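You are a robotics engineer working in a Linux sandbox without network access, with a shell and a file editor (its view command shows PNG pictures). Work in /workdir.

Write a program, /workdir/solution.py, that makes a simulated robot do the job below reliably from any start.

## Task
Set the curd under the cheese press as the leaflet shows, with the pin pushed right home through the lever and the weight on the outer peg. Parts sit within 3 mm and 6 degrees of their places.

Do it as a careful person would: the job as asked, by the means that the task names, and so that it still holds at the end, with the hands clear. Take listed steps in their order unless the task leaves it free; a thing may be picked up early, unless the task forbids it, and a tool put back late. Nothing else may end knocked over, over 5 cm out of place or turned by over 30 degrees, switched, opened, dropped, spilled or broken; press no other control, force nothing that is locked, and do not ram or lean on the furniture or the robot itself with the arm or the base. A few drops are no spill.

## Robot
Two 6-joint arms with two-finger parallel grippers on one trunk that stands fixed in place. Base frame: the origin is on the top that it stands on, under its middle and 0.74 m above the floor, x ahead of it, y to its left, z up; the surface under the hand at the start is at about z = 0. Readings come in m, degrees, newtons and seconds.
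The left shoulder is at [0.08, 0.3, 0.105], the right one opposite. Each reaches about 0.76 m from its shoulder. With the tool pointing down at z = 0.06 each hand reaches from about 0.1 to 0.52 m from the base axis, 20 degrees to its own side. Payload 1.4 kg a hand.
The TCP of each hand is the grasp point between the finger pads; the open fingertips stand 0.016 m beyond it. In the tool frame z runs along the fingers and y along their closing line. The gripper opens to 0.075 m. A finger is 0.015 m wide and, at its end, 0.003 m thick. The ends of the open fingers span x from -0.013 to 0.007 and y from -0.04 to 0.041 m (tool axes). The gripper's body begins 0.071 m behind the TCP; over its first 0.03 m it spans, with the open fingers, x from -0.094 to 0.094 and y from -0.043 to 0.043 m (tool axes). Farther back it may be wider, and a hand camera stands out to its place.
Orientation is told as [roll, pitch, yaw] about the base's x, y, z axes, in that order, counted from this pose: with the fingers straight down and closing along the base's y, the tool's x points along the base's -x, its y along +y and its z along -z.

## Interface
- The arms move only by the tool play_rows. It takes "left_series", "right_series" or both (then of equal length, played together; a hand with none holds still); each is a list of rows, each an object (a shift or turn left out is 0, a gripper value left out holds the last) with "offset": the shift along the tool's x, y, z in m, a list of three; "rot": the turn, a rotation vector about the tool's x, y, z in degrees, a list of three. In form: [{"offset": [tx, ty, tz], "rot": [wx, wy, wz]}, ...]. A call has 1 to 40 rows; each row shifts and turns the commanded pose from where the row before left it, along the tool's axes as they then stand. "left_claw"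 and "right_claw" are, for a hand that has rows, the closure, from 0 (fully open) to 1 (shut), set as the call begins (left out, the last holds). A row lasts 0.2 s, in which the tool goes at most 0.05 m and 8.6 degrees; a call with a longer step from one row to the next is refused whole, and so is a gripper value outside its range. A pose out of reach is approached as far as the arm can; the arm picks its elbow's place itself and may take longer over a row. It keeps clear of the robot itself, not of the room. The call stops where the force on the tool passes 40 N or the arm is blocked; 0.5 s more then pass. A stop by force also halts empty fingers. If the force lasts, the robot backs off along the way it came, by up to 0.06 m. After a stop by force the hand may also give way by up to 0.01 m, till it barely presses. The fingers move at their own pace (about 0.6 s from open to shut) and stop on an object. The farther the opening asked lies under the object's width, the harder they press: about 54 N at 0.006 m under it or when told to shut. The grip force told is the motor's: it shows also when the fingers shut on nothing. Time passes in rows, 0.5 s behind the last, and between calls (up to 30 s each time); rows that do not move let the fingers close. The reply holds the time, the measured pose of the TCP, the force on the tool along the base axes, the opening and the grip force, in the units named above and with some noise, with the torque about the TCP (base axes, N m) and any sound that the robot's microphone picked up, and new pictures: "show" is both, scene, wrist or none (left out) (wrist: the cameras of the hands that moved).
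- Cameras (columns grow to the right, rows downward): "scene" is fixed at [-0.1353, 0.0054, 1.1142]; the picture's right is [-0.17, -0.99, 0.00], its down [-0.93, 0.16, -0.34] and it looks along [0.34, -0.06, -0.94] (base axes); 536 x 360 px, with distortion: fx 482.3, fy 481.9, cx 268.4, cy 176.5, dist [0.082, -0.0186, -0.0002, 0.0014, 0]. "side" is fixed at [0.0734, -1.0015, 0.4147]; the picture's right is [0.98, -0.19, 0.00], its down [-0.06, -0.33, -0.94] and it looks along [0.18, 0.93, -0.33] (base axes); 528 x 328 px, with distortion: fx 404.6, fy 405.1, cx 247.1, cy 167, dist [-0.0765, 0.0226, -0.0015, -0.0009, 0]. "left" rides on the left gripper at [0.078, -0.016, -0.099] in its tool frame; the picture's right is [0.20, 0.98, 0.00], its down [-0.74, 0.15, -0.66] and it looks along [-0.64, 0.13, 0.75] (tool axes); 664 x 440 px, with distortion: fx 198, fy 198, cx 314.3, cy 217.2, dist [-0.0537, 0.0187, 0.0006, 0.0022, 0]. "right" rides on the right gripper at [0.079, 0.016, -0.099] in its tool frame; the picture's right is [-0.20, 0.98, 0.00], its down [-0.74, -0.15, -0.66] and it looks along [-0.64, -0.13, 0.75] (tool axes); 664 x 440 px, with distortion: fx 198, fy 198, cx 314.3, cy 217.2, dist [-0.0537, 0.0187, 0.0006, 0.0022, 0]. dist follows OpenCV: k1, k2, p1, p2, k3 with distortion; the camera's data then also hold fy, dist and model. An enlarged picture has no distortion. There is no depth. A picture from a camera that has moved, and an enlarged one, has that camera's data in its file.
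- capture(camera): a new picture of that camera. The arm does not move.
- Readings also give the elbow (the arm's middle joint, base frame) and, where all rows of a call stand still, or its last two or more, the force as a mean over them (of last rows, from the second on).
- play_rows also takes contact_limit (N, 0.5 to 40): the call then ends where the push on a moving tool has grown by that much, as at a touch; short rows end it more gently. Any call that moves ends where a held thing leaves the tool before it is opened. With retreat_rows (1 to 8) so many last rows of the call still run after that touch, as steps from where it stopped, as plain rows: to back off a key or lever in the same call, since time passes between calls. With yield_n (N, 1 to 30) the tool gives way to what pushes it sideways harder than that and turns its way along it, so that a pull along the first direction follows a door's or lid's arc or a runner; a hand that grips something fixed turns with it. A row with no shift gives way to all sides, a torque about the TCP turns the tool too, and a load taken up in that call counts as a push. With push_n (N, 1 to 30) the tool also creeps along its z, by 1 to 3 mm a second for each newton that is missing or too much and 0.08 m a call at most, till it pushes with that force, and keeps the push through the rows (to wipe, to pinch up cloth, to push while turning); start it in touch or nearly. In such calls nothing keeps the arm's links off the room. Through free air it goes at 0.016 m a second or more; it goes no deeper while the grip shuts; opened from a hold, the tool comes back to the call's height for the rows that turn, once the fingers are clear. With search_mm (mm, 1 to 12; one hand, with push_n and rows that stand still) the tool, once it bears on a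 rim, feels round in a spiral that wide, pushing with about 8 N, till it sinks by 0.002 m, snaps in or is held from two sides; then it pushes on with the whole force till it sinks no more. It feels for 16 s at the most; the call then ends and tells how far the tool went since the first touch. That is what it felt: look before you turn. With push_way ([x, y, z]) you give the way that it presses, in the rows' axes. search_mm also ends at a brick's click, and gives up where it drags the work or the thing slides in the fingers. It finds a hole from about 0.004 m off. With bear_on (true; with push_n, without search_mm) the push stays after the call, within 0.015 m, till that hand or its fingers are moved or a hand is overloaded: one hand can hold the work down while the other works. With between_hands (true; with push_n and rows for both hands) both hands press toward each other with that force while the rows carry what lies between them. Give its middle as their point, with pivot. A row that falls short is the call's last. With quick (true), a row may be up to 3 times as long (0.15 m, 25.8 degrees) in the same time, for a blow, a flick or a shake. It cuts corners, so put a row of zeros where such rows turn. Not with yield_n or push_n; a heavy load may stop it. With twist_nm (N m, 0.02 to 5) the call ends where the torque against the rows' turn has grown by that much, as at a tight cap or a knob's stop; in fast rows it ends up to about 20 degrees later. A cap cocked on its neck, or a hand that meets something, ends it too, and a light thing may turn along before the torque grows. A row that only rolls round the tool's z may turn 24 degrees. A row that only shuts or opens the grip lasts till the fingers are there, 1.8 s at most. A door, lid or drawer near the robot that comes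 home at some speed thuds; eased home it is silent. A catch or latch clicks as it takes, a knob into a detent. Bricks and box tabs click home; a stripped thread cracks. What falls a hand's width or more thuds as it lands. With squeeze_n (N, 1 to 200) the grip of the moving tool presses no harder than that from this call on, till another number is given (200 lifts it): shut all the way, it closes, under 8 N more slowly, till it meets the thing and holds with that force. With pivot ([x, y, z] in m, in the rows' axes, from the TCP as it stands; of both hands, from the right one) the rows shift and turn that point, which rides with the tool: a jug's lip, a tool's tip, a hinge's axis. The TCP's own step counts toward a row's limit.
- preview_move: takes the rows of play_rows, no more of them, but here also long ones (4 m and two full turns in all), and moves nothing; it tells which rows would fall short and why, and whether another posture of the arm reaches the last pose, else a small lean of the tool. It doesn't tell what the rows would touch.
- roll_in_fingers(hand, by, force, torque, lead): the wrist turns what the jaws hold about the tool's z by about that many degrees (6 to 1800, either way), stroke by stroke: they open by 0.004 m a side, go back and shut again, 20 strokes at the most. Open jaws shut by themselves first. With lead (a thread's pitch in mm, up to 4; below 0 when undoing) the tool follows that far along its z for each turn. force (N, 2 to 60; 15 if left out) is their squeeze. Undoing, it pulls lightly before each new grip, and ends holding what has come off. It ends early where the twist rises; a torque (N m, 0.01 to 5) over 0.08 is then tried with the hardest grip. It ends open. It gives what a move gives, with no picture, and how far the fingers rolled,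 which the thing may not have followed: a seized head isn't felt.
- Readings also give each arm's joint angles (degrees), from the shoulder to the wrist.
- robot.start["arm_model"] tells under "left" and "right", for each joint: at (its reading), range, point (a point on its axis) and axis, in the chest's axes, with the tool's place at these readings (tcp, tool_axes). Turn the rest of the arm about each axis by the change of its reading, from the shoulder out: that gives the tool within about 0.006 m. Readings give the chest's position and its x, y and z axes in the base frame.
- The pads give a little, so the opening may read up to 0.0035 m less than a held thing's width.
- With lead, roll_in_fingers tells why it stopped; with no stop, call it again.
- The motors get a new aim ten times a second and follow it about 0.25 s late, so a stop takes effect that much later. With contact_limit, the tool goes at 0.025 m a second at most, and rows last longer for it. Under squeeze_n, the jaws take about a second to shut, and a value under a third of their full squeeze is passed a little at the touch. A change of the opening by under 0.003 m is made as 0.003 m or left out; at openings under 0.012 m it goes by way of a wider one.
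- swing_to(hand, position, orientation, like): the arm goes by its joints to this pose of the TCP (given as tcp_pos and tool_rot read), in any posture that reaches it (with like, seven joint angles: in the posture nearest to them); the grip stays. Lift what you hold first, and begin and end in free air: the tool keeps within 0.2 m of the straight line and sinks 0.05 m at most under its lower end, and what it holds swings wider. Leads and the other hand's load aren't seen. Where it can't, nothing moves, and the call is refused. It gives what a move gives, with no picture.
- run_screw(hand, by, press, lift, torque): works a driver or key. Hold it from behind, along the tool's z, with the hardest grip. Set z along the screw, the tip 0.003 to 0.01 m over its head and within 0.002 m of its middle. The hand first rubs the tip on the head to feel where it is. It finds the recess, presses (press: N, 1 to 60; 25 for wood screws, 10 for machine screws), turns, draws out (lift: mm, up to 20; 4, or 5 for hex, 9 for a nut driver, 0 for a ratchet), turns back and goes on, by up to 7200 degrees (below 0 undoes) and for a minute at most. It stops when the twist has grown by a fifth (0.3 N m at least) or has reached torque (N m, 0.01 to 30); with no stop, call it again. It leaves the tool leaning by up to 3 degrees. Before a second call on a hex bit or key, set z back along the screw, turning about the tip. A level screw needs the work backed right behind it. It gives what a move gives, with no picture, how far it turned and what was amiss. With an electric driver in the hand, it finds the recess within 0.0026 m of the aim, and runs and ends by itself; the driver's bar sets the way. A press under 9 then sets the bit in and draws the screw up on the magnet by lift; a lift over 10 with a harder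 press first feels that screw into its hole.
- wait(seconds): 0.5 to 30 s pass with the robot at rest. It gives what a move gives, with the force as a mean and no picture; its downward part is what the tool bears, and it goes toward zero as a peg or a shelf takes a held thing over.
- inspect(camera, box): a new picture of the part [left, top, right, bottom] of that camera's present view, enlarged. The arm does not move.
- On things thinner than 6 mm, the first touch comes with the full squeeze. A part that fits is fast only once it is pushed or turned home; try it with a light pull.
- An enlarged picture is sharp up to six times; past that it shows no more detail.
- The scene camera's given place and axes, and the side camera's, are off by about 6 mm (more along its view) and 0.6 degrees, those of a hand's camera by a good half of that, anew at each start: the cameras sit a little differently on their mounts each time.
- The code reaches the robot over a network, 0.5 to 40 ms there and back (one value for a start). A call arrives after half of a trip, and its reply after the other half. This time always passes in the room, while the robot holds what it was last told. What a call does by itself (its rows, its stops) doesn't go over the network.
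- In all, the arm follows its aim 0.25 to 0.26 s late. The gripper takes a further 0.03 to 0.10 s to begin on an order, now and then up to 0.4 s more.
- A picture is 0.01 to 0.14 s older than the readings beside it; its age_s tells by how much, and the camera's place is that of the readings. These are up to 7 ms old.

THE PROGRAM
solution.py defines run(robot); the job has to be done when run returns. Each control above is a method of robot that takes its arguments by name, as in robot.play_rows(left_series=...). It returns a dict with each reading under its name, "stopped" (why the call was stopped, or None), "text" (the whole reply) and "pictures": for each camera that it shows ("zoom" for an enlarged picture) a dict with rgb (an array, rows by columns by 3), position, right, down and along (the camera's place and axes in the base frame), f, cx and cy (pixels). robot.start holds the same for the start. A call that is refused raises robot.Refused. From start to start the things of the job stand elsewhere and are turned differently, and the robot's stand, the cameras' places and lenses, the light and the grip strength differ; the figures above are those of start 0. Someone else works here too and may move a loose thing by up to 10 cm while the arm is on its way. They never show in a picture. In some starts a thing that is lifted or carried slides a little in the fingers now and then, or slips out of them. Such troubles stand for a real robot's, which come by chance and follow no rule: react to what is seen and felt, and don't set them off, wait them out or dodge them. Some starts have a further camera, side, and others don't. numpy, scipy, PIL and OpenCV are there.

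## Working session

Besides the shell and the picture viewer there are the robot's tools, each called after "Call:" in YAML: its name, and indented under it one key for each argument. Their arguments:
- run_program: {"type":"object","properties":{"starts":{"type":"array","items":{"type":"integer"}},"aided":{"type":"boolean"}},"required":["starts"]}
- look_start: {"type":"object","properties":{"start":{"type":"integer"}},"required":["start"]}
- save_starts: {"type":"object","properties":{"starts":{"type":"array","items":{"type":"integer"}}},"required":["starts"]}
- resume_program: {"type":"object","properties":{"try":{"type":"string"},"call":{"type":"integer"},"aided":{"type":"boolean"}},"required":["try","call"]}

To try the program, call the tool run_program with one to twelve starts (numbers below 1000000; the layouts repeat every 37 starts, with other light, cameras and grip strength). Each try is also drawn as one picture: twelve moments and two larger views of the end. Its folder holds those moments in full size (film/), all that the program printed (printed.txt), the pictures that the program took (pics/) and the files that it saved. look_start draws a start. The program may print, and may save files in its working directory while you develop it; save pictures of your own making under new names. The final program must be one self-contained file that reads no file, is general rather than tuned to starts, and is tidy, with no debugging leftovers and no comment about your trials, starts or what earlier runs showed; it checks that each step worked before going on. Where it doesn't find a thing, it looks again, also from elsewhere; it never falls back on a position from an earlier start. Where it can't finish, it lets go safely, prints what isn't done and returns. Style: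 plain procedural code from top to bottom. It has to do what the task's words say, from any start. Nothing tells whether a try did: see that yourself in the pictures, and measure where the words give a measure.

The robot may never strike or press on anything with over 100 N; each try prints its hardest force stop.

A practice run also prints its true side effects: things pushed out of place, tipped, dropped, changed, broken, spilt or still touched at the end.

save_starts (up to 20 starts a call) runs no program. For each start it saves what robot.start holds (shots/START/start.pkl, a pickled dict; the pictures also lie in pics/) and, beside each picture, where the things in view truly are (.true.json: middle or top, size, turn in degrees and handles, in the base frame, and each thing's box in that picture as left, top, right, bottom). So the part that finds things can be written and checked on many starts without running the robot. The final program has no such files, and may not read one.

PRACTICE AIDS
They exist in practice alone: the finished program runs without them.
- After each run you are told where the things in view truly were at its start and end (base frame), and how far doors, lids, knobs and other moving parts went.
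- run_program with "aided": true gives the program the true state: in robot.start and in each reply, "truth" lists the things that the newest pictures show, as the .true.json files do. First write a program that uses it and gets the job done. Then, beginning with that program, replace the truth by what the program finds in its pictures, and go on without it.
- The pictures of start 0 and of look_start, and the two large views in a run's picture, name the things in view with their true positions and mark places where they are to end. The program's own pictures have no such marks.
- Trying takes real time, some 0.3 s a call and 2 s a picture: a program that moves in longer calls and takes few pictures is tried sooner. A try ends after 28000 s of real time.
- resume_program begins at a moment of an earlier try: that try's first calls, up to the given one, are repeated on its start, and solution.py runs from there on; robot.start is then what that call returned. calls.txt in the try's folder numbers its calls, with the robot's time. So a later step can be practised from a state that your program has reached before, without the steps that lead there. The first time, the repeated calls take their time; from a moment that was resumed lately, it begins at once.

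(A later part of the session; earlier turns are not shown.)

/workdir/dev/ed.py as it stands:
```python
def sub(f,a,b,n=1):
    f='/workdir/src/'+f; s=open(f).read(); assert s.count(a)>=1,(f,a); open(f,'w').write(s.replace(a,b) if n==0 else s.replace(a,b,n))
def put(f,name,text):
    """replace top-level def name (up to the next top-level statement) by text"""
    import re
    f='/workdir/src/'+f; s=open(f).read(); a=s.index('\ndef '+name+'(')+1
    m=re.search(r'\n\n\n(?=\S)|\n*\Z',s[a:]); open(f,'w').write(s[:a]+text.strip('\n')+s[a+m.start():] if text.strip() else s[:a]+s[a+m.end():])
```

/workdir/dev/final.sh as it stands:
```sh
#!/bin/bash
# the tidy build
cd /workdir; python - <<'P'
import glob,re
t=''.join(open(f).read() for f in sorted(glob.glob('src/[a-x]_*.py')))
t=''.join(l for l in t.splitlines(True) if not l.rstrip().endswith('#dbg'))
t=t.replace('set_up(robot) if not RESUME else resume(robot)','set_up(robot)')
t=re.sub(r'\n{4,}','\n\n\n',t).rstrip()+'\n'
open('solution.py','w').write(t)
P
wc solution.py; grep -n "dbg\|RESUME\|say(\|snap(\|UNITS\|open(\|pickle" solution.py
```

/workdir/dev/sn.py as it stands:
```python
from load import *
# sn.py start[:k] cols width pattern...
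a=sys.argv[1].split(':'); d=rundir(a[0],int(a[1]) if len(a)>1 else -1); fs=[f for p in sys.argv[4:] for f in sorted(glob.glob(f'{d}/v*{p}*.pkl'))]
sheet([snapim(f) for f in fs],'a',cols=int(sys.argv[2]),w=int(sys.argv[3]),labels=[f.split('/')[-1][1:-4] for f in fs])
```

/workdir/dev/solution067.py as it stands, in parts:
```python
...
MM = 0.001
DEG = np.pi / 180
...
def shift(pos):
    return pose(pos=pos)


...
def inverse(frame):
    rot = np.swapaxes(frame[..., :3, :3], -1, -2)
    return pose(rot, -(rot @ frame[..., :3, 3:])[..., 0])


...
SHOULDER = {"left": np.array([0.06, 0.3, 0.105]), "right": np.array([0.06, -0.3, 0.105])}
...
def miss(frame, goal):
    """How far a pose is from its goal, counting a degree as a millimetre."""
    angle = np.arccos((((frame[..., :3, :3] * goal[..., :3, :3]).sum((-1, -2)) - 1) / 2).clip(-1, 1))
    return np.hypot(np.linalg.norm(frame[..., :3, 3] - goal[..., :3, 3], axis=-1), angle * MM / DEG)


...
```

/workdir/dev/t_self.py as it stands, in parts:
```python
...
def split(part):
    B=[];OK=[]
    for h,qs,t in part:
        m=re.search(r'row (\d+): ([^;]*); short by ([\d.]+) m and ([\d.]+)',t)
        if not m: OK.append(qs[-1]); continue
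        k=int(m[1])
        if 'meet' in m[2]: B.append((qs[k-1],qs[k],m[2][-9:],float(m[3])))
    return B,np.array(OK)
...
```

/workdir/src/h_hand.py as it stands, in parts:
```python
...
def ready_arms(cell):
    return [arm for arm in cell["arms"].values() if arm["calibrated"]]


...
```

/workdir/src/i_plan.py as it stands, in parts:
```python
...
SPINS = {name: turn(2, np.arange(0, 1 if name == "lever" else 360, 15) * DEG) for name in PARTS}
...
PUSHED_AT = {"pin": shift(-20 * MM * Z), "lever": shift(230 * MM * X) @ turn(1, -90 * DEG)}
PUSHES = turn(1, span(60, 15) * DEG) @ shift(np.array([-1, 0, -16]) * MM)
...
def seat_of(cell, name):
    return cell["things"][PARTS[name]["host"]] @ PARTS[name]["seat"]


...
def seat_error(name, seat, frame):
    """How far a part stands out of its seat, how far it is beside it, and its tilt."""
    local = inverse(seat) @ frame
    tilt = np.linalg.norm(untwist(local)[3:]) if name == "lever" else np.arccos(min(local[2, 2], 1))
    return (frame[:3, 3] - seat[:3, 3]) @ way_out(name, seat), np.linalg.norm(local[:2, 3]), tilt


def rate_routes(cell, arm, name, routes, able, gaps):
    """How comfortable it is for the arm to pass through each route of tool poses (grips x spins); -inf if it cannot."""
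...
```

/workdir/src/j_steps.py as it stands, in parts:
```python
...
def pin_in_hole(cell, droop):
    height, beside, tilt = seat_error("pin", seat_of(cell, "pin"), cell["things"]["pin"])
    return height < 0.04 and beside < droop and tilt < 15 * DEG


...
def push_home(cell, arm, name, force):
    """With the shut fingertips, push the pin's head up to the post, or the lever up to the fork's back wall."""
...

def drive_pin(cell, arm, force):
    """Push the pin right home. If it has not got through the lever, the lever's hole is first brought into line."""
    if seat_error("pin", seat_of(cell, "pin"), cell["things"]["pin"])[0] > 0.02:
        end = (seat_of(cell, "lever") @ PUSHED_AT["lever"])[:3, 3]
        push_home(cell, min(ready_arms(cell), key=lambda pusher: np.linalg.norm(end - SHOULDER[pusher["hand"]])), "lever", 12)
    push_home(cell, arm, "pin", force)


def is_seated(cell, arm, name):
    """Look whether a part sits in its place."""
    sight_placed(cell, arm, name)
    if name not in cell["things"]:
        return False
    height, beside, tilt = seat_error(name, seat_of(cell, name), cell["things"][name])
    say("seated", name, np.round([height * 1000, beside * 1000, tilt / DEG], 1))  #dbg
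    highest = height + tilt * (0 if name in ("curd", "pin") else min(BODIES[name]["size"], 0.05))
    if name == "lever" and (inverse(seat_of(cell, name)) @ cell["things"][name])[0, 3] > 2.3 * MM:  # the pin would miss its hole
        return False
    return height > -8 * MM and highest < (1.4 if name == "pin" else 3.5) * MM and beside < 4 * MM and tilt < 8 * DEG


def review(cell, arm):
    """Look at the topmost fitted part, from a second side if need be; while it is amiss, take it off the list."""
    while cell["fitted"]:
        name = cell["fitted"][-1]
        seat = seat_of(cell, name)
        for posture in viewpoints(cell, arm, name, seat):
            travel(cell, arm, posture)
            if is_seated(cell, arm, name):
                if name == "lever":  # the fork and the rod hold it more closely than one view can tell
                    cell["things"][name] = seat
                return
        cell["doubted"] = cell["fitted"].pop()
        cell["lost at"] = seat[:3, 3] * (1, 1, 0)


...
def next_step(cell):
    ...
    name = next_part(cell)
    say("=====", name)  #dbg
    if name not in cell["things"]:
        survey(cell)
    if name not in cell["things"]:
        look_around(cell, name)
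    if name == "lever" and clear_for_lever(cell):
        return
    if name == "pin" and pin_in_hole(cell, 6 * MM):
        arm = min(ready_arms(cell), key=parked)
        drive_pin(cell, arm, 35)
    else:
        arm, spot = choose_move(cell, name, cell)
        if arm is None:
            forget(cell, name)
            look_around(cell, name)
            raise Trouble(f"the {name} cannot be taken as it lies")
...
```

```bash
cd /workdir; dev/final.sh; r=$(ls runs | tail -1 | cut -c1-3); for d in runs/${r}_*; do echo "== $d"; grep "^ends mould True" $d/log.txt | awk '{printf "%s ",$4}'; grep "TRUE cheese mould" $d/log.txt | tail -1; grep "^bedded\|^placed lever" $d/log.txt | cut -c1-80; awk '/TRUE press lever/{t=$0} /^placed lever/{print t}' $d/log.txt; done
```

```text
  2368  16149 122281 solution.py
== runs/076_start244
0.49 0.74 0.69 TRUE cheese mould [300, 316, 59] 0
bedded [-0.3  1.3 -2.8 -0.6  0.2 -0.3] [ 0.7 -4.7  6.7]
placed lever True 0.79 [-1.4  1.5 -2.5  0.2 -0.6 -0.8]
placed lever True 0.92 [-0.4 -0.7 -0.1 -0.6  1.1  0.6]
TRUE press lever [300, 298, 158] 0
TRUE press lever [300, 298, 158] 0
== runs/076_start245
0.57 0.83 0.83 0.76 0.34 0.05 TRUE cheese mould [301, -84, 59] 0
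bedded [-2.5 -0.6  0.6  0.2  0.2  0.2] [-3.  -4.  -1.6]
placed lever True 0.72 [-0.6  3.  -3.1 -0.1 -0.7 -1.8]
TRUE press lever [299, -103, 158] 1
== runs/076_start247
TRUE cheese mould [300, 15, 59] 0
bedded [ 1.6 -2.9 -0.2  0.1  0.4 -0.8] [-0.9  0.6 -2.4]
placed lever True 0.69 [-1.5  3.6 -3.7 -0.5 -0.8 -0.5]
TRUE press lever [302, -2, 158] 0
== runs/076_start249
0.69 0.3 0.51 0.39 0.28 0.12 TRUE cheese mould [300, 15, 59] 0
bedded [ 0.4  1.8 -1.2  0.1  0.1 -0.3] [-2.5  1.2  0.5]
placed lever True 0.66 [-0.7  2.6 -1.8 -0.5 -0.2 -1.3]
TRUE press lever [300, -2, 158] 0
== runs/076_start250
-0.69 0.45 0.49 0.37 0.52 0.37 0.1 TRUE cheese mould [300, 16, 59] 0
bedded [-1.4  2.1 -1.7  0.3 -0.   1. ] [0.3 0.6 2.8]
placed lever True 0.68 [ 2.3  2.5 -3.5  0.  -1.4 -0.3]
TRUE press lever [302, -3, 158] 0
== runs/076_start296
TRUE cheese mould [251, -35, 59] 0
bedded [ 0.1  1.9 -1.8 -0.4 -0.1 -0.2] [-3.2 -4.1 -3.6]
placed lever True 0.72 [-1.4  2.9 -2.8 -0.2 -0.7 -1.7]
TRUE press lever [249, -52, 158] 0
== runs/076_start297
-0.06 -0.21 0.64 0.77 0.7 TRUE cheese mould [300, 15, 59] 0
bedded [-0.   1.9 -1.6  0.   0.2 -0.1] [-3.3 -3.8 -3.8]
placed lever True 0.7 [-1.   3.2 -2.9 -0.  -0.9 -2. ]
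TRUE press lever [300, -3, 158] 0
== runs/076_start298
0.53 0.41 0.46 0.74 -0.1 -0.05 TRUE cheese mould [300, -84, 59] 1
bedded [ 0.   2.1 -0.4  0.3 -0.1  0.1] [-0.7 -0.7 -0.6]
placed lever True 0.68 [-0.9  3.6 -2.7  0.1 -0.7 -1.6]
TRUE press lever [300, -103, 158] 0
```

```bash
cd /workdir; python - <<'E'
import glob,re,collections,numpy as np
c=collections.defaultdict(list)
for f in sorted(glob.glob('runs/0*/log.txt')):
    L=[l for l in open(f) if l.startswith('placed lever True')]
    if L: c[f[5:8]].append([float(x) for x in L[0][L[0].index('[')+1:L[0].index(']')].split()])
np.set_printoptions(precision=1,suppress=True)
for k,v in c.items():
    v=np.array(v)
    if len(v)>2: print(k,len(v),v.mean(0),v.std(0),np.hypot(v[:,0],v[:,1]).max().round(1))
E
cd dev; python sn.py 247 2 640 on_lever; ls -t /workdir/pics/*.png /tmp/*.png 2>/dev/null | head -2; cat show.py | head -12
```

```text
033 12 [-0.4  1.3 -1.7  0.3 -0.4 -0.7] [0.7 1.  0.7 0.8 0.4 0.5] 3.1
035 3 [-0.6  2.6 -2.   0.3 -0.5 -1.1] [1.3 0.9 0.3 0.2 0.2 0.5] 4.0
036 4 [ 0.7  1.8 -1.6  0.2 -0.4 -1.2] [1.4 0.6 0.6 0.4 0.1 0.4] 3.1
037 12 [ 0.2  1.1 -1.5  0.3 -0.5 -1. ] [0.8 0.9 0.7 0.4 0.2 0.4] 3.0
039 3 [-0.5  0.9 -1.4  0.2 -0.4 -0.7] [0.5 0.9 0.5 0.6 0.  0.4] 2.5
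041 3 [-0.9  1.8 -1.8 -0.2 -0.4 -0.5] [0.8 0.5 0.4 0.3 0.1 0.8] 2.8
066 6 [-0.5  2.1 -1.9 -0.1 -0.3 -1.1] [0.7 1.4 0.7 0.2 0.2 0.4] 3.6
076 8 [-0.7  2.9 -2.9 -0.1 -0.8 -1.2] [1.2 0.6 0.6 0.2 0.3 0.6] 3.9
/workdir/pics/a.png
/tmp/m1.png
import cv2, numpy as np
def sheet(ims, name, cols=3, w=None, labels=None):
    out=[]
    w=w or ims[0].shape[1]; h=int(round(w*max(i.shape[0]/i.shape[1] for i in ims)))
    for k,im in enumerate(ims):
        s=w/im.shape[1]
        t=cv2.resize(im,None,fx=s,fy=s,interpolation=cv2.INTER_AREA if s<1 else cv2.INTER_CUBIC)
        c=np.zeros((h,w,3),np.uint8); c[:min(h,t.shape[0]),:min(w,t.shape[1])]=t[:h,:w]
        cv2.putText(c,str(labels[k] if labels else k),(4,18),0,0.6,(255,255,0),2); out.append(c)
    while len(out)%cols: out.append(np.zeros_like(out[0]))
    cv2.imwrite('/workdir/pics/'+name+'.png',np.vstack([np.hstack(out[i:i+cols]) for i in range(0,len(out),cols)])[:,:,::-1])
```

```bash
cd /workdir/dev; python - <<'E'
from ed import *
sub('j_steps.py','''    if name == "lever" and (inverse(seat_of(cell, name)) @ cell["things"][name])[0, 3] > 2.3 * MM:  # the pin would miss its hole
        return False
    return height > -8 * MM and highest < (1.4 if name == "pin" else 3.5) * MM and beside < 4 * MM and tilt < 8 * DEG
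''','''    centred = beside < (7 if name == "lever" else 4) * MM  # the pin will draw the lever into its place
    return height > -8 * MM and highest < (1.4 if name == "pin" else 3.5) * MM and centred and tilt < 8 * DEG
''')
sub('j_steps.py','''                if name == "lever":  # the fork and the rod hold it more closely than one view can tell
                    cell["things"][name] = seat
''','''                if name == "lever":  # but for its length, the fork and the rod hold it more closely than one view can tell
                    off_wall = (inverse(seat) @ cell["things"][name])[0, 3]
                    cell["things"][name] = seat @ shift(off_wall * (off_wall > 2 * MM) * X)
''')
put('j_steps.py','drive_pin','''
def align_lever(cell):
    """Push the lever up to the fork's back wall, where its hole is in line with the fork's."""
    cell["things"]["lever"] = seat_of(cell, "lever")
    end = (cell["things"]["lever"] @ PUSHED_AT["lever"])[:3, 3]
    push_home(cell, min(ready_arms(cell), key=lambda arm: np.linalg.norm(end - SHOULDER[arm["hand"]])), "lever", 12)


def drive_pin(cell, arm, force):
    """Push the pin right home, first aligning the lever if the pin has not got through it."""
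    if seat_error("pin", seat_of(cell, "pin"), cell["things"]["pin"])[0] > 0.02:
        align_lever(cell)
    push_home(cell, arm, "pin", force)
''')
sub('j_steps.py','''    if name == "pin" and pin_in_hole(cell, 6 * MM):''','''    if name == "pin" and miss(cell["things"]["lever"], seat_of(cell, "lever")) > MM:
        align_lever(cell)
    if name == "pin" and pin_in_hole(cell, 6 * MM):''')
E
grep -n "def seat_of" -A5 ../src/i_plan.py; grep -n 'things"\]\["press"\] *=\|things"\].update\|"press"\] = ' ../src/*.py | cut -c1-160; cat > t_pushlev.py <<'E'
from load import *
say=lambda *a:None
seen=set()
for f in sorted(glob.glob('/workdir/runs/0[3-7]*/cp*_weight.pkl')):
    try: cell=pickle.load(open(f,'rb'))
    except Exception: continue
    if 'lever' not in cell['fitted']: continue
    key=tuple(np.round(cell['things']['press'][:2,3]/0.05-(0,0.3)).astype(int))
    if key in seen: continue
    seen.add(key); face=seat_of(cell,'lever')@PUSHED_AT['lever']; out,tools=-face[:3,2],face@SPINS['pin']@PUSHES[:,None]
    routes=np.stack([shift(out*s)@tools for s in (-0.005,0.01,0.02)],2)
    arm=min(ready_arms(cell),key=lambda arm: np.linalg.norm(face[:3,3]-SHOULDER[arm['hand']]))
    r=rate_routes(cell,arm,'lever',routes,tools[...,2,2]<0.3,np.zeros(len(tools))); print(cell['things']['press'][:2,3],arm['hand'],r.max().round(1),(r>0).sum(),end=' | ')
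E
python t_pushlev.py
```

```text
88:def seat_of(cell, name):
89-    return cell["things"][PARTS[name]["host"]] @ PARTS[name]["seat"]
90-
91-
92-def way_out(name, seat):
93-    """The direction in which a part leaves its seat."""
../src/g_survey.py:80:    cell["things"]["press"] = levelled(mend @ press)
[0.3  0.02] right 2.8 54 | [ 0.25 -0.04] right 2.8 21 | [ 0.3  -0.08] right 2.7 23 | [0.3  0.07] right 2.8 57 | [0.25 0.07] right 2.9 47 | [0.3  0.32] left 2.2 2 | [ 0.3  -0.19] right 2.6 7 | [ 0.3  -0.04] right 2.8 38 | [ 0.3  -0.29] right 2.2 3 | 
```

```bash
cd /workdir; cat dev/final.sh; dev/final.sh; wc solution.py; awk 'length>140' solution.py | wc -l
```

```text
#!/bin/bash
# the tidy build
cd /workdir; python - <<'P'
import glob,re
t=''.join(open(f).read() for f in sorted(glob.glob('src/[a-x]_*.py')))
t=''.join(l for l in t.splitlines(True) if not l.rstrip().endswith('#dbg'))
t=t.replace('set_up(robot) if not RESUME else resume(robot)','set_up(robot)')
t=re.sub(r'\n{4,}','\n\n\n',t).rstrip()+'\n'
open('solution.py','w').write(t)
P
wc solution.py; grep -n "dbg\|RESUME\|say(\|snap(\|UNITS\|open(\|pickle" solution.py
  2376  16196 122642 solution.py
  2376  16196 122642 solution.py
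0
```

Call:
run_program:
  starts: [308,309,310,311,312,313,314,315,316,317,318,319]

```text
start 308: the program ran to its end; ended at 587 s after 441 calls; force stops 0; side effects: none; picture: runs/077_start308/film.png
truly, at the start (base frame, m): whey dish middle [0.171, -0.1, 0.011], turned 153.0 degrees; cheese mould middle [0.322, 0.101, 0.035], turned 67.0 degrees; cheese curd middle [0.146, 0.177, 0.024], turned 56.0 degrees; wooden follower middle [0.151, -0.34, 0.018], turned -93.0 degrees; push rod middle [0.146, -0.223, 0.022], turned -96.0 degrees; press lever middle [0.456, -0.414, 0.035], turned -91.0 degrees; pivot pin middle [0.355, -0.401, 0.01], turned 43.0 degrees; iron weight middle [0.221, -0.516, 0.023], turned 12.0 degrees; pin rest middle [0.364, -0.325, 0.014], turned -112.0 degrees; lever rest middle [0.456, -0.416, 0.007], turned -91.0 degrees; curd slate middle [0.275, 0.245, 0.004], turned -90.0 degrees; rod rest middle [0.255, -0.415, 0.01], turned -90.0 degrees; leaflet middle [0.626, -0.104, 0.133], turned -82.0 degrees; ripening cheese middle [0.65, -0.465, 0.034], turned -90.0 degrees; ripening cheese middle [0.65, -0.54, 0.034], turned -90.0 degrees; ripening slats middle [0.65, -0.54, 0.007], turned -90.0 degrees
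truly, at the end (base frame, m): whey dish middle [0.3, -0.085, 0.031], turned 135.0 degrees; cheese mould middle [0.3, -0.085, 0.059], turned 37.0 degrees; cheese curd middle [0.3, -0.085, 0.048], turned 41.0 degrees; wooden follower middle [0.299, -0.085, 0.09], turned 148.0 degrees; push rod middle [0.299, -0.086, 0.116], turned -6.0 degrees; press lever middle [0.3, -0.103, 0.158], turned -90.0 degrees; pivot pin middle [0.292, 0.005, 0.15], turned 91.0 degrees; iron weight middle [0.3, -0.206, 0.182], turned 72.0 degrees
The curd is under the press.

start 309: the program ran to its end; ended at 647 s after 479 calls; force stops 0; side effects: none; picture: runs/077_start309/film.png
truly, at the start (base frame, m): whey dish middle [0.446, 0.027, 0.011], turned 176.0 degrees; cheese mould middle [0.406, 0.275, 0.035], turned -100.0 degrees; cheese curd middle [0.185, 0.378, 0.031], turned -175.0 degrees; wooden follower middle [0.164, -0.063, 0.018], turned 115.0 degrees; push rod middle [0.149, -0.181, 0.022], turned -27.0 degrees; press lever middle [0.468, -0.246, 0.035], turned -92.0 degrees; pivot pin middle [0.369, -0.171, 0.01], turned -89.0 degrees; iron weight middle [0.235, -0.247, 0.023], turned -91.0 degrees; pin rest middle [0.35, -0.225, 0.014], turned -90.0 degrees; lever rest middle [0.468, -0.249, 0.007], turned -92.0 degrees; rod rest middle [0.255, -0.315, 0.01], turned -90.0 degrees; curd slate middle [0.221, 0.371, 0.004], turned -84.0 degrees; ripening cheese middle [0.65, -0.365, 0.034], turned -90.0 degrees; leaflet middle [0.633, 0.108, 0.133], turned -92.0 degrees; ripening cheese middle [0.65, -0.44, 0.034], turned -90.0 degrees; ripening slats middle [0.65, -0.44, 0.007], turned -90.0 degrees
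truly, at the end (base frame, m): whey dish middle [0.3, 0.015, 0.031], turned -128.0 degrees; cheese mould middle [0.3, 0.015, 0.059], turned 4.0 degrees; cheese curd middle [0.301, 0.016, 0.048], turned 154.0 degrees; wooden follower middle [0.3, 0.015, 0.09], turned 133.0 degrees; push rod middle [0.301, 0.014, 0.116], turned -26.0 degrees; press lever middle [0.3, -0.003, 0.158], turned -90.0 degrees; pivot pin middle [0.292, 0.105, 0.15], turned -89.0 degrees; iron weight middle [0.3, -0.107, 0.182], turned -147.0 degrees
Trouble: stopped in row 6 (right hand): the held thing left the tool; the commanded pose is now the measured one
The curd is under the press.

start 310: the program ran to its end; ended at 679 s after 514 calls; force stops 0; side effects: none; picture: runs/077_start310/film.png
truly, at the start (base frame, m): whey dish middle [0.34, 0.221, 0.011], turned -19.0 degrees; cheese mould middle [0.155, 0.195, 0.035], turned 80.0 degrees; cheese curd middle [0.153, 0.398, 0.024], turned 135.0 degrees; wooden follower middle [0.157, -0.295, 0.018], turned -111.0 degrees; push rod middle [0.184, -0.045, 0.022], turned 88.0 degrees; press lever middle [0.526, -0.324, 0.021], turned -73.0 degrees; pivot pin middle [0.522, -0.142, 0.01], turned -131.0 degrees; iron weight middle [0.382, -0.394, 0.023], turned -2.0 degrees; lever rest middle [0.445, -0.3, 0.007], turned -90.0 degrees; curd slate middle [0.275, 0.345, 0.004], turned -90.0 degrees; rod rest middle [0.255, -0.315, 0.01], turned -90.0 degrees; pin rest middle [0.451, -0.134, 0.014], turned -50.0 degrees; leaflet middle [0.602, 0.143, 0.133], turned -91.0 degrees; ripening cheese middle [0.65, -0.365, 0.034], turned -90.0 degrees; ripening cheese middle [0.65, -0.44, 0.034], turned -90.0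 degrees; ripening slats middle [0.65, -0.44, 0.007], turned -90.0 degrees
truly, at the end (base frame, m): whey dish middle [0.301, 0.015, 0.031], turned -166.0 degrees; cheese mould middle [0.301, 0.016, 0.059], turned 64.0 degrees; cheese curd middle [0.302, 0.015, 0.048], turned 87.0 degrees; wooden follower middle [0.3, 0.017, 0.09], turned 37.0 degrees; push rod middle [0.301, 0.016, 0.116], turned 118.0 degrees; press lever middle [0.3, -0.003, 0.158], turned -90.0 degrees; pivot pin middle [0.292, 0.105, 0.15], turned -90.0 degrees; iron weight middle [0.3, -0.106, 0.182], turned 45.0 degrees
The curd is under the press.

start 311: the program ran to its end; ended at 567 s after 441 calls; force stops 0; side effects: none; picture: runs/077_start311/film.png
truly, at the start (base frame, m): whey dish middle [0.418, 0.399, 0.011], turned -133.0 degrees; cheese mould middle [0.169, 0.511, 0.035], turned -71.0 degrees; cheese curd middle [0.051, 0.512, 0.024], turned 111.0 degrees; wooden follower middle [0.436, 0.215, 0.018], turned 76.0 degrees; push rod middle [0.182, 0.014, 0.022], turned -48.0 degrees; press lever middle [0.52, 0.013, 0.021], turned -76.0 degrees; pivot pin middle [0.419, 0.017, 0.01], turned -157.0 degrees; iron weight middle [0.352, -0.053, 0.023], turned -111.0 degrees; leaflet middle [0.618, 0.415, 0.133], turned -91.0 degrees; pin rest middle [0.35, 0.075, 0.014], turned -90.0 degrees; ripening cheese middle [0.65, -0.215, 0.034], turned -90.0 degrees; ripening cheese middle [0.65, -0.14, 0.034], turned -90.0 degrees; ripening slats middle [0.65, -0.14, 0.007], turned -90.0 degrees; lever rest middle [0.445, 0.0, 0.007], turned -90.0 degrees; rod rest middle [0.255, -0.015, 0.01], turned -90.0 degrees; ripening cheese middle [0.65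, -0.065, 0.034], turned -90.0 degrees
truly, at the end (base frame, m): whey dish middle [0.299, 0.315, 0.031], turned -151.0 degrees; cheese mould middle [0.3, 0.315, 0.059], turned 3.0 degrees; cheese curd middle [0.301, 0.315, 0.048], turned 65.0 degrees; wooden follower middle [0.3, 0.315, 0.09], turned 105.0 degrees; push rod middle [0.301, 0.314, 0.116], turned 11.0 degrees; press lever middle [0.3, 0.297, 0.158], turned -90.0 degrees; pivot pin middle [0.292, 0.405, 0.15], turned -90.0 degrees; iron weight middle [0.301, 0.193, 0.182], turned -97.0 degrees
The curd is under the press.

start 312: the program ran to its end; ended at 601 s after 443 calls; force stops 0; side effects: none; picture: runs/077_start312/film.png
truly, at the start (base frame, m): whey dish middle [0.416, 0.334, 0.011], turned -86.0 degrees; cheese mould middle [0.229, 0.257, 0.035], turned -170.0 degrees; cheese curd middle [0.094, 0.066, 0.024], turned 26.0 degrees; wooden follower middle [0.17, -0.055, 0.018], turned -48.0 degrees; push rod middle [0.406, -0.371, 0.022], turned 84.0 degrees; press lever middle [0.497, -0.121, 0.021], turned 102.0 degrees; pivot pin middle [0.381, -0.135, 0.01], turned -102.0 degrees; iron weight middle [0.353, -0.267, 0.023], turned -119.0 degrees; lever rest middle [0.474, -0.23, 0.007], turned -86.0 degrees; rod rest middle [0.255, -0.265, 0.01], turned -90.0 degrees; pin rest middle [0.338, -0.158, 0.014], turned -112.0 degrees; curd slate middle [0.275, 0.395, 0.004], turned -90.0 degrees; ripening cheese middle [0.65, -0.315, 0.034], turned -90.0 degrees; ripening cheese middle [0.65, -0.39, 0.034], turned -90.0 degrees; ripening slats middle [0.65, -0.39, 0.007], turned -90.0 degrees; leaflet middle [0.652, 0.128, 0.133], turned -89.0 degrees
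truly, at the end (base frame, m): whey dish middle [0.299, 0.065, 0.031], turned -121.0 degrees; cheese mould middle [0.3, 0.065, 0.059], turned 114.0 degrees; cheese curd middle [0.3, 0.065, 0.048], turned 101.0 degrees; wooden follower middle [0.299, 0.066, 0.09], turned 43.0 degrees; push rod middle [0.299, 0.066, 0.116], turned 159.0 degrees; press lever middle [0.3, 0.047, 0.158], turned -90.0 degrees; pivot pin middle [0.292, 0.155, 0.15], turned -89.0 degrees; iron weight middle [0.301, -0.056, 0.182], turned -89.0 degrees
The curd is under the press.

start 313: the program ran to its end; ended at 757 s after 511 calls; force stops 0; side effects: none; picture: runs/077_start313/film.png
truly, at the start (base frame, m): whey dish middle [0.413, 0.249, 0.011], turned 21.0 degrees; cheese mould middle [0.163, 0.085, 0.035], turned -117.0 degrees; cheese curd middle [0.202, 0.179, 0.024], turned -105.0 degrees; wooden follower middle [0.255, -0.426, 0.018], turned -130.0 degrees; push rod middle [0.184, -0.003, 0.022], turned 88.0 degrees; press lever middle [0.472, -0.105, 0.028], turned 91.0 degrees; pivot pin middle [0.354, -0.154, 0.01], turned -73.0 degrees; iron weight middle [0.221, -0.202, 0.023], turned 83.0 degrees; lever rest middle [0.44, -0.281, 0.007], turned -99.0 degrees; pin rest middle [0.35, -0.225, 0.014], turned -90.0 degrees; curd slate middle [0.275, 0.345, 0.004], turned -90.0 degrees; rod rest middle [0.255, -0.315, 0.01], turned -90.0 degrees; ripening cheese middle [0.65, -0.365, 0.034], turned -90.0 degrees; ripening cheese middle [0.65, -0.44, 0.034], turned -90.0 degrees; ripening slats middle [0.65, -0.44, 0.007], turned -90.0 degrees; ripening cheese middle [0.65, -0.515, 0.034], turned -90.0 degrees
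truly, at the end (base frame, m): whey dish middle [0.299, 0.015, 0.031], turned -11.0 degrees; cheese mould middle [0.3, 0.015, 0.059], turned -118.0 degrees; cheese curd middle [0.3, 0.017, 0.048], turned -123.0 degrees; wooden follower middle [0.3, 0.015, 0.09], turned -76.0 degrees; push rod middle [0.301, 0.015, 0.116], turned 73.0 degrees; press lever middle [0.3, -0.003, 0.158], turned -90.0 degrees; pivot pin middle [0.292, 0.105, 0.15], turned -89.0 degrees; iron weight middle [0.3, -0.106, 0.182], turned 144.0 degrees
Trouble: the follower is not where it was
The curd is under the press.

start 314: the program ran to its end; ended at 701 s after 472 calls; force stops 0; side effects: none; picture: runs/077_start314/film.png
truly, at the start (base frame, m): whey dish middle [0.156, 0.049, 0.011], turned 0.0 degrees; cheese mould middle [0.463, -0.184, 0.035], turned -173.0 degrees; cheese curd middle [0.37, 0.122, 0.024], turned 100.0 degrees; wooden follower middle [0.157, -0.231, 0.018], turned -138.0 degrees; push rod middle [0.163, -0.471, 0.022], turned -127.0 degrees; press lever middle [0.514, -0.506, 0.021], turned -84.0 degrees; pivot pin middle [0.293, -0.412, 0.01], turned 34.0 degrees; iron weight middle [0.357, -0.55, 0.023], turned 91.0 degrees; rod rest middle [0.255, -0.515, 0.01], turned -90.0 degrees; curd slate middle [0.275, 0.145, 0.004], turned -90.0 degrees; pin rest middle [0.317, -0.382, 0.014], turned -95.0 degrees; lever rest middle [0.445, -0.5, 0.007], turned -90.0 degrees
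truly, at the end (base frame, m): whey dish middle [0.299, -0.185, 0.031], turned -33.0 degrees; cheese mould middle [0.299, -0.185, 0.059], turned -114.0 degrees; cheese curd middle [0.299, -0.184, 0.048], turned 86.0 degrees; wooden follower middle [0.3, -0.184, 0.09], turned 43.0 degrees; push rod middle [0.3, -0.184, 0.116], turned -7.0 degrees; press lever middle [0.3, -0.203, 0.158], turned -90.0 degrees; pivot pin middle [0.293, -0.095, 0.15], turned 91.0 degrees; iron weight middle [0.3, -0.307, 0.182], turned 136.0 degrees
The curd is under the press.

start 315: the program ran to its end; ended at 514 s after 403 calls; force stops 0; side effects: none; picture: runs/077_start315/film.png
truly, at the start (base frame, m): whey dish middle [0.411, 0.295, 0.011], turned -116.0 degrees; cheese mould middle [0.152, 0.078, 0.035], turned 115.0 degrees; cheese curd middle [0.176, 0.239, 0.024], turned 80.0 degrees; wooden follower middle [0.472, 0.069, 0.018], turned 92.0 degrees; push rod middle [0.398, -0.104, 0.022], turned -37.0 degrees; press lever middle [0.426, -0.346, 0.031], turned -108.0 degrees; pivot pin middle [0.464, -0.098, 0.01], turned 14.0 degrees; iron weight middle [0.234, -0.183, 0.023], turned -7.0 degrees; lever rest middle [0.399, -0.305, 0.007], turned -97.0 degrees; pin rest middle [0.35, -0.175, 0.014], turned -90.0 degrees; rod rest middle [0.255, -0.265, 0.01], turned -90.0 degrees; curd slate middle [0.275, 0.395, 0.004], turned -90.0 degrees; ripening cheese middle [0.65, -0.315, 0.034], turned -90.0 degrees; ripening cheese middle [0.65, -0.39, 0.034], turned -90.0 degrees; ripening slats middle [0.65, -0.39, 0.007], turned -90.0 degrees; ripening cheese middle [0.65, -0.465, 0.034], turned -90.0 degrees
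truly, at the end (base frame, m): whey dish middle [0.299, 0.065, 0.031], turned -152.0 degrees; cheese mould middle [0.299, 0.066, 0.059], turned -65.0 degrees; cheese curd middle [0.301, 0.065, 0.048], turned 66.0 degrees; wooden follower middle [0.299, 0.066, 0.09], turned 105.0 degrees; push rod middle [0.298, 0.067, 0.116], turned -7.0 degrees; press lever middle [0.3, 0.047, 0.158], turned -90.0 degrees; pivot pin middle [0.292, 0.155, 0.15], turned -90.0 degrees; iron weight middle [0.3, -0.055, 0.182], turned -37.0 degrees
The curd is under the press.

start 316: the program ran to its end; ended at 673 s after 492 calls; force stops 0; side effects: none; picture: runs/077_start316/film.png
truly, at the start (base frame, m): whey dish middle [0.442, 0.058, 0.011], turned -33.0 degrees; cheese mould middle [0.149, -0.104, 0.035], turned 91.0 degrees; cheese curd middle [0.314, 0.154, 0.028], turned 180.0 degrees; wooden follower middle [0.152, -0.277, 0.018], turned -102.0 degrees; push rod middle [0.134, -0.516, 0.022], turned 79.0 degrees; press lever middle [0.508, -0.507, 0.035], turned -71.0 degrees; pivot pin middle [0.415, -0.323, 0.01], turned -135.0 degrees; iron weight middle [0.364, -0.527, 0.023], turned -11.0 degrees; pin rest middle [0.35, -0.425, 0.014], turned -90.0 degrees; curd slate middle [0.262, 0.118, 0.004], turned -72.0 degrees; lever rest middle [0.509, -0.509, 0.007], turned -71.0 degrees; rod rest middle [0.255, -0.515, 0.01], turned -90.0 degrees; leaflet middle [0.656, -0.124, 0.133], turned -90.0 degrees; ripening cheese middle [0.65, -0.565, 0.034], turned -90.0 degrees; ripening cheese middle [0.65, -0.64, 0.034], turned -90.0 degrees; ripening slats middle [0.65, -0.64, 0.007], turned -90.0 degrees
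truly, at the end (base frame, m): whey dish middle [0.298, -0.185, 0.031], turned -22.0 degrees; cheese mould middle [0.299, -0.185, 0.059], turned 63.0 degrees; cheese curd middle [0.298, -0.184, 0.048], turned -176.0 degrees; wooden follower middle [0.299, -0.185, 0.09], turned -133.0 degrees; push rod middle [0.299, -0.185, 0.116], turned 170.0 degrees; press lever middle [0.3, -0.203, 0.158], turned -90.0 degrees; pivot pin middle [0.293, -0.095, 0.15], turned -90.0 degrees; iron weight middle [0.299, -0.306, 0.182], turned 16.0 degrees
The curd is under the press.

start 317: the program ran to its end; ended at 528 s after 419 calls; force stops 0; side effects: none; picture: runs/077_start317/film.png
truly, at the start (base frame, m): whey dish middle [0.38, 0.245, 0.011], turned -31.0 degrees; cheese mould middle [0.348, 0.383, 0.035], turned 141.0 degrees; cheese curd middle [0.136, 0.168, 0.024], turned -53.0 degrees; wooden follower middle [0.088, 0.054, 0.018], turned -18.0 degrees; push rod middle [0.537, -0.211, 0.022], turned -179.0 degrees; press lever middle [0.395, -0.247, 0.035], turned -90.0 degrees; pivot pin middle [0.318, -0.166, 0.01], turned -130.0 degrees; iron weight middle [0.199, -0.196, 0.023], turned -160.0 degrees; lever rest middle [0.395, -0.25, 0.007], turned -90.0 degrees; pin rest middle [0.29, -0.212, 0.014], turned -84.0 degrees; ripening cheese middle [0.6, -0.315, 0.034], turned -90.0 degrees; rod rest middle [0.205, -0.265, 0.01], turned -90.0 degrees; curd slate middle [0.225, 0.395, 0.004], turned -90.0 degrees; ripening cheese middle [0.6, -0.39, 0.034], turned -90.0 degrees; ripening slats middle [0.6, -0.39, 0.007], turned -90.0 degrees; leaflet middle [0.595, 0.124, 0.133], turned -92.0 degrees
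truly, at the end (base frame, m): whey dish middle [0.25, 0.065, 0.031], turned -64.0 degrees; cheese mould middle [0.251, 0.065, 0.059], turned 68.0 degrees; cheese curd middle [0.251, 0.065, 0.048], turned -84.0 degrees; wooden follower middle [0.252, 0.065, 0.09], turned -108.0 degrees; push rod middle [0.252, 0.065, 0.116], turned -134.0 degrees; press lever middle [0.25, 0.047, 0.158], turned -90.0 degrees; pivot pin middle [0.242, 0.155, 0.15], turned -89.0 degrees; iron weight middle [0.25, -0.057, 0.183], turned -99.0 degrees
The curd is under the press.

start 318: the program ran to its end; ended at 602 s after 470 calls; force stops 0; side effects: none; picture: runs/077_start318/film.png
truly, at the start (base frame, m): whey dish middle [0.417, 0.623, 0.011], turned 7.0 degrees; cheese mould middle [0.442, 0.25, 0.035], turned -27.0 degrees; cheese curd middle [0.078, 0.482, 0.024], turned 98.0 degrees; wooden follower middle [0.167, 0.14, 0.018], turned -97.0 degrees; push rod middle [0.179, 0.059, 0.022], turned 30.0 degrees; press lever middle [0.554, 0.001, 0.021], turned -72.0 degrees; pivot pin middle [0.292, 0.141, 0.01], turned 63.0 degrees; iron weight middle [0.331, -0.063, 0.023], turned -115.0 degrees; pin rest middle [0.35, 0.075, 0.014], turned -90.0 degrees; leaflet middle [0.611, 0.451, 0.133], turned -87.0 degrees; ripening cheese middle [0.655, -0.235, 0.034], turned -93.0 degrees; ripening cheese middle [0.659, -0.16, 0.034], turned -93.0 degrees; ripening slats middle [0.659, -0.16, 0.007], turned -93.0 degrees; lever rest middle [0.445, 0.0, 0.007], turned -90.0 degrees; rod rest middle [0.255, -0.015, 0.01], turned -90.0 degrees; ripening cheese middle [0.663, -0.085, 0.034], turned -93.0 degrees
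truly, at the end (base frame, m): whey dish middle [0.3, 0.316, 0.031], turned 45.0 degrees; cheese mould middle [0.3, 0.316, 0.059], turned 47.0 degrees; cheese curd middle [0.301, 0.314, 0.048], turned -8.0 degrees; wooden follower middle [0.3, 0.316, 0.09], turned -51.0 degrees; push rod middle [0.3, 0.315, 0.116], turned 104.0 degrees; press lever middle [0.3, 0.297, 0.158], turned -90.0 degrees; pivot pin middle [0.292, 0.405, 0.15], turned -90.0 degrees; iron weight middle [0.3, 0.194, 0.182], turned -88.0 degrees
The curd is under the press.

start 319: the program ran to its end; ended at 568 s after 433 calls; force stops 0; side effects: none; picture: runs/077_start319/film.png
truly, at the start (base frame, m): whey dish middle [0.258, 0.105, 0.011], turned -36.0 degrees; cheese mould middle [0.471, 0.092, 0.035], turned 128.0 degrees; cheese curd middle [0.238, 0.237, 0.031], turned -27.0 degrees; wooden follower middle [0.445, -0.163, 0.018], turned 150.0 degrees; push rod middle [0.164, -0.059, 0.022], turned 46.0 degrees; press lever middle [0.45, -0.408, 0.035], turned -101.0 degrees; pivot pin middle [0.234, -0.339, 0.01], turned -75.0 degrees; iron weight middle [0.337, -0.411, 0.023], turned 89.0 degrees; pin rest middle [0.3, -0.325, 0.014], turned -82.0 degrees; lever rest middle [0.45, -0.41, 0.007], turned -101.0 degrees; curd slate middle [0.251, 0.267, 0.004], turned -54.0 degrees; rod rest middle [0.255, -0.415, 0.01], turned -90.0 degrees; leaflet middle [0.639, -0.11, 0.133], turned -91.0 degrees; ripening cheese middle [0.65, -0.465, 0.034], turned -90.0 degrees; ripening cheese middle [0.65, -0.54, 0.034], turned -90.0 degrees; ripening slats middle [0.65, -0.54, 0.007], turned -90.0 degrees
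truly, at the end (base frame, m): whey dish middle [0.3, -0.085, 0.031], turned 37.0 degrees; cheese mould middle [0.3, -0.084, 0.059], turned 162.0 degrees; cheese curd middle [0.3, -0.086, 0.048], turned -57.0 degrees; wooden follower middle [0.299, -0.084, 0.09], turned -151.0 degrees; push rod middle [0.299, -0.084, 0.116], turned 31.0 degrees; press lever middle [0.299, -0.103, 0.158], turned -90.0 degrees; pivot pin middle [0.293, 0.005, 0.15], turned -90.0 degrees; iron weight middle [0.3, -0.207, 0.182], turned 130.0 degrees
The curd is under the press.
```

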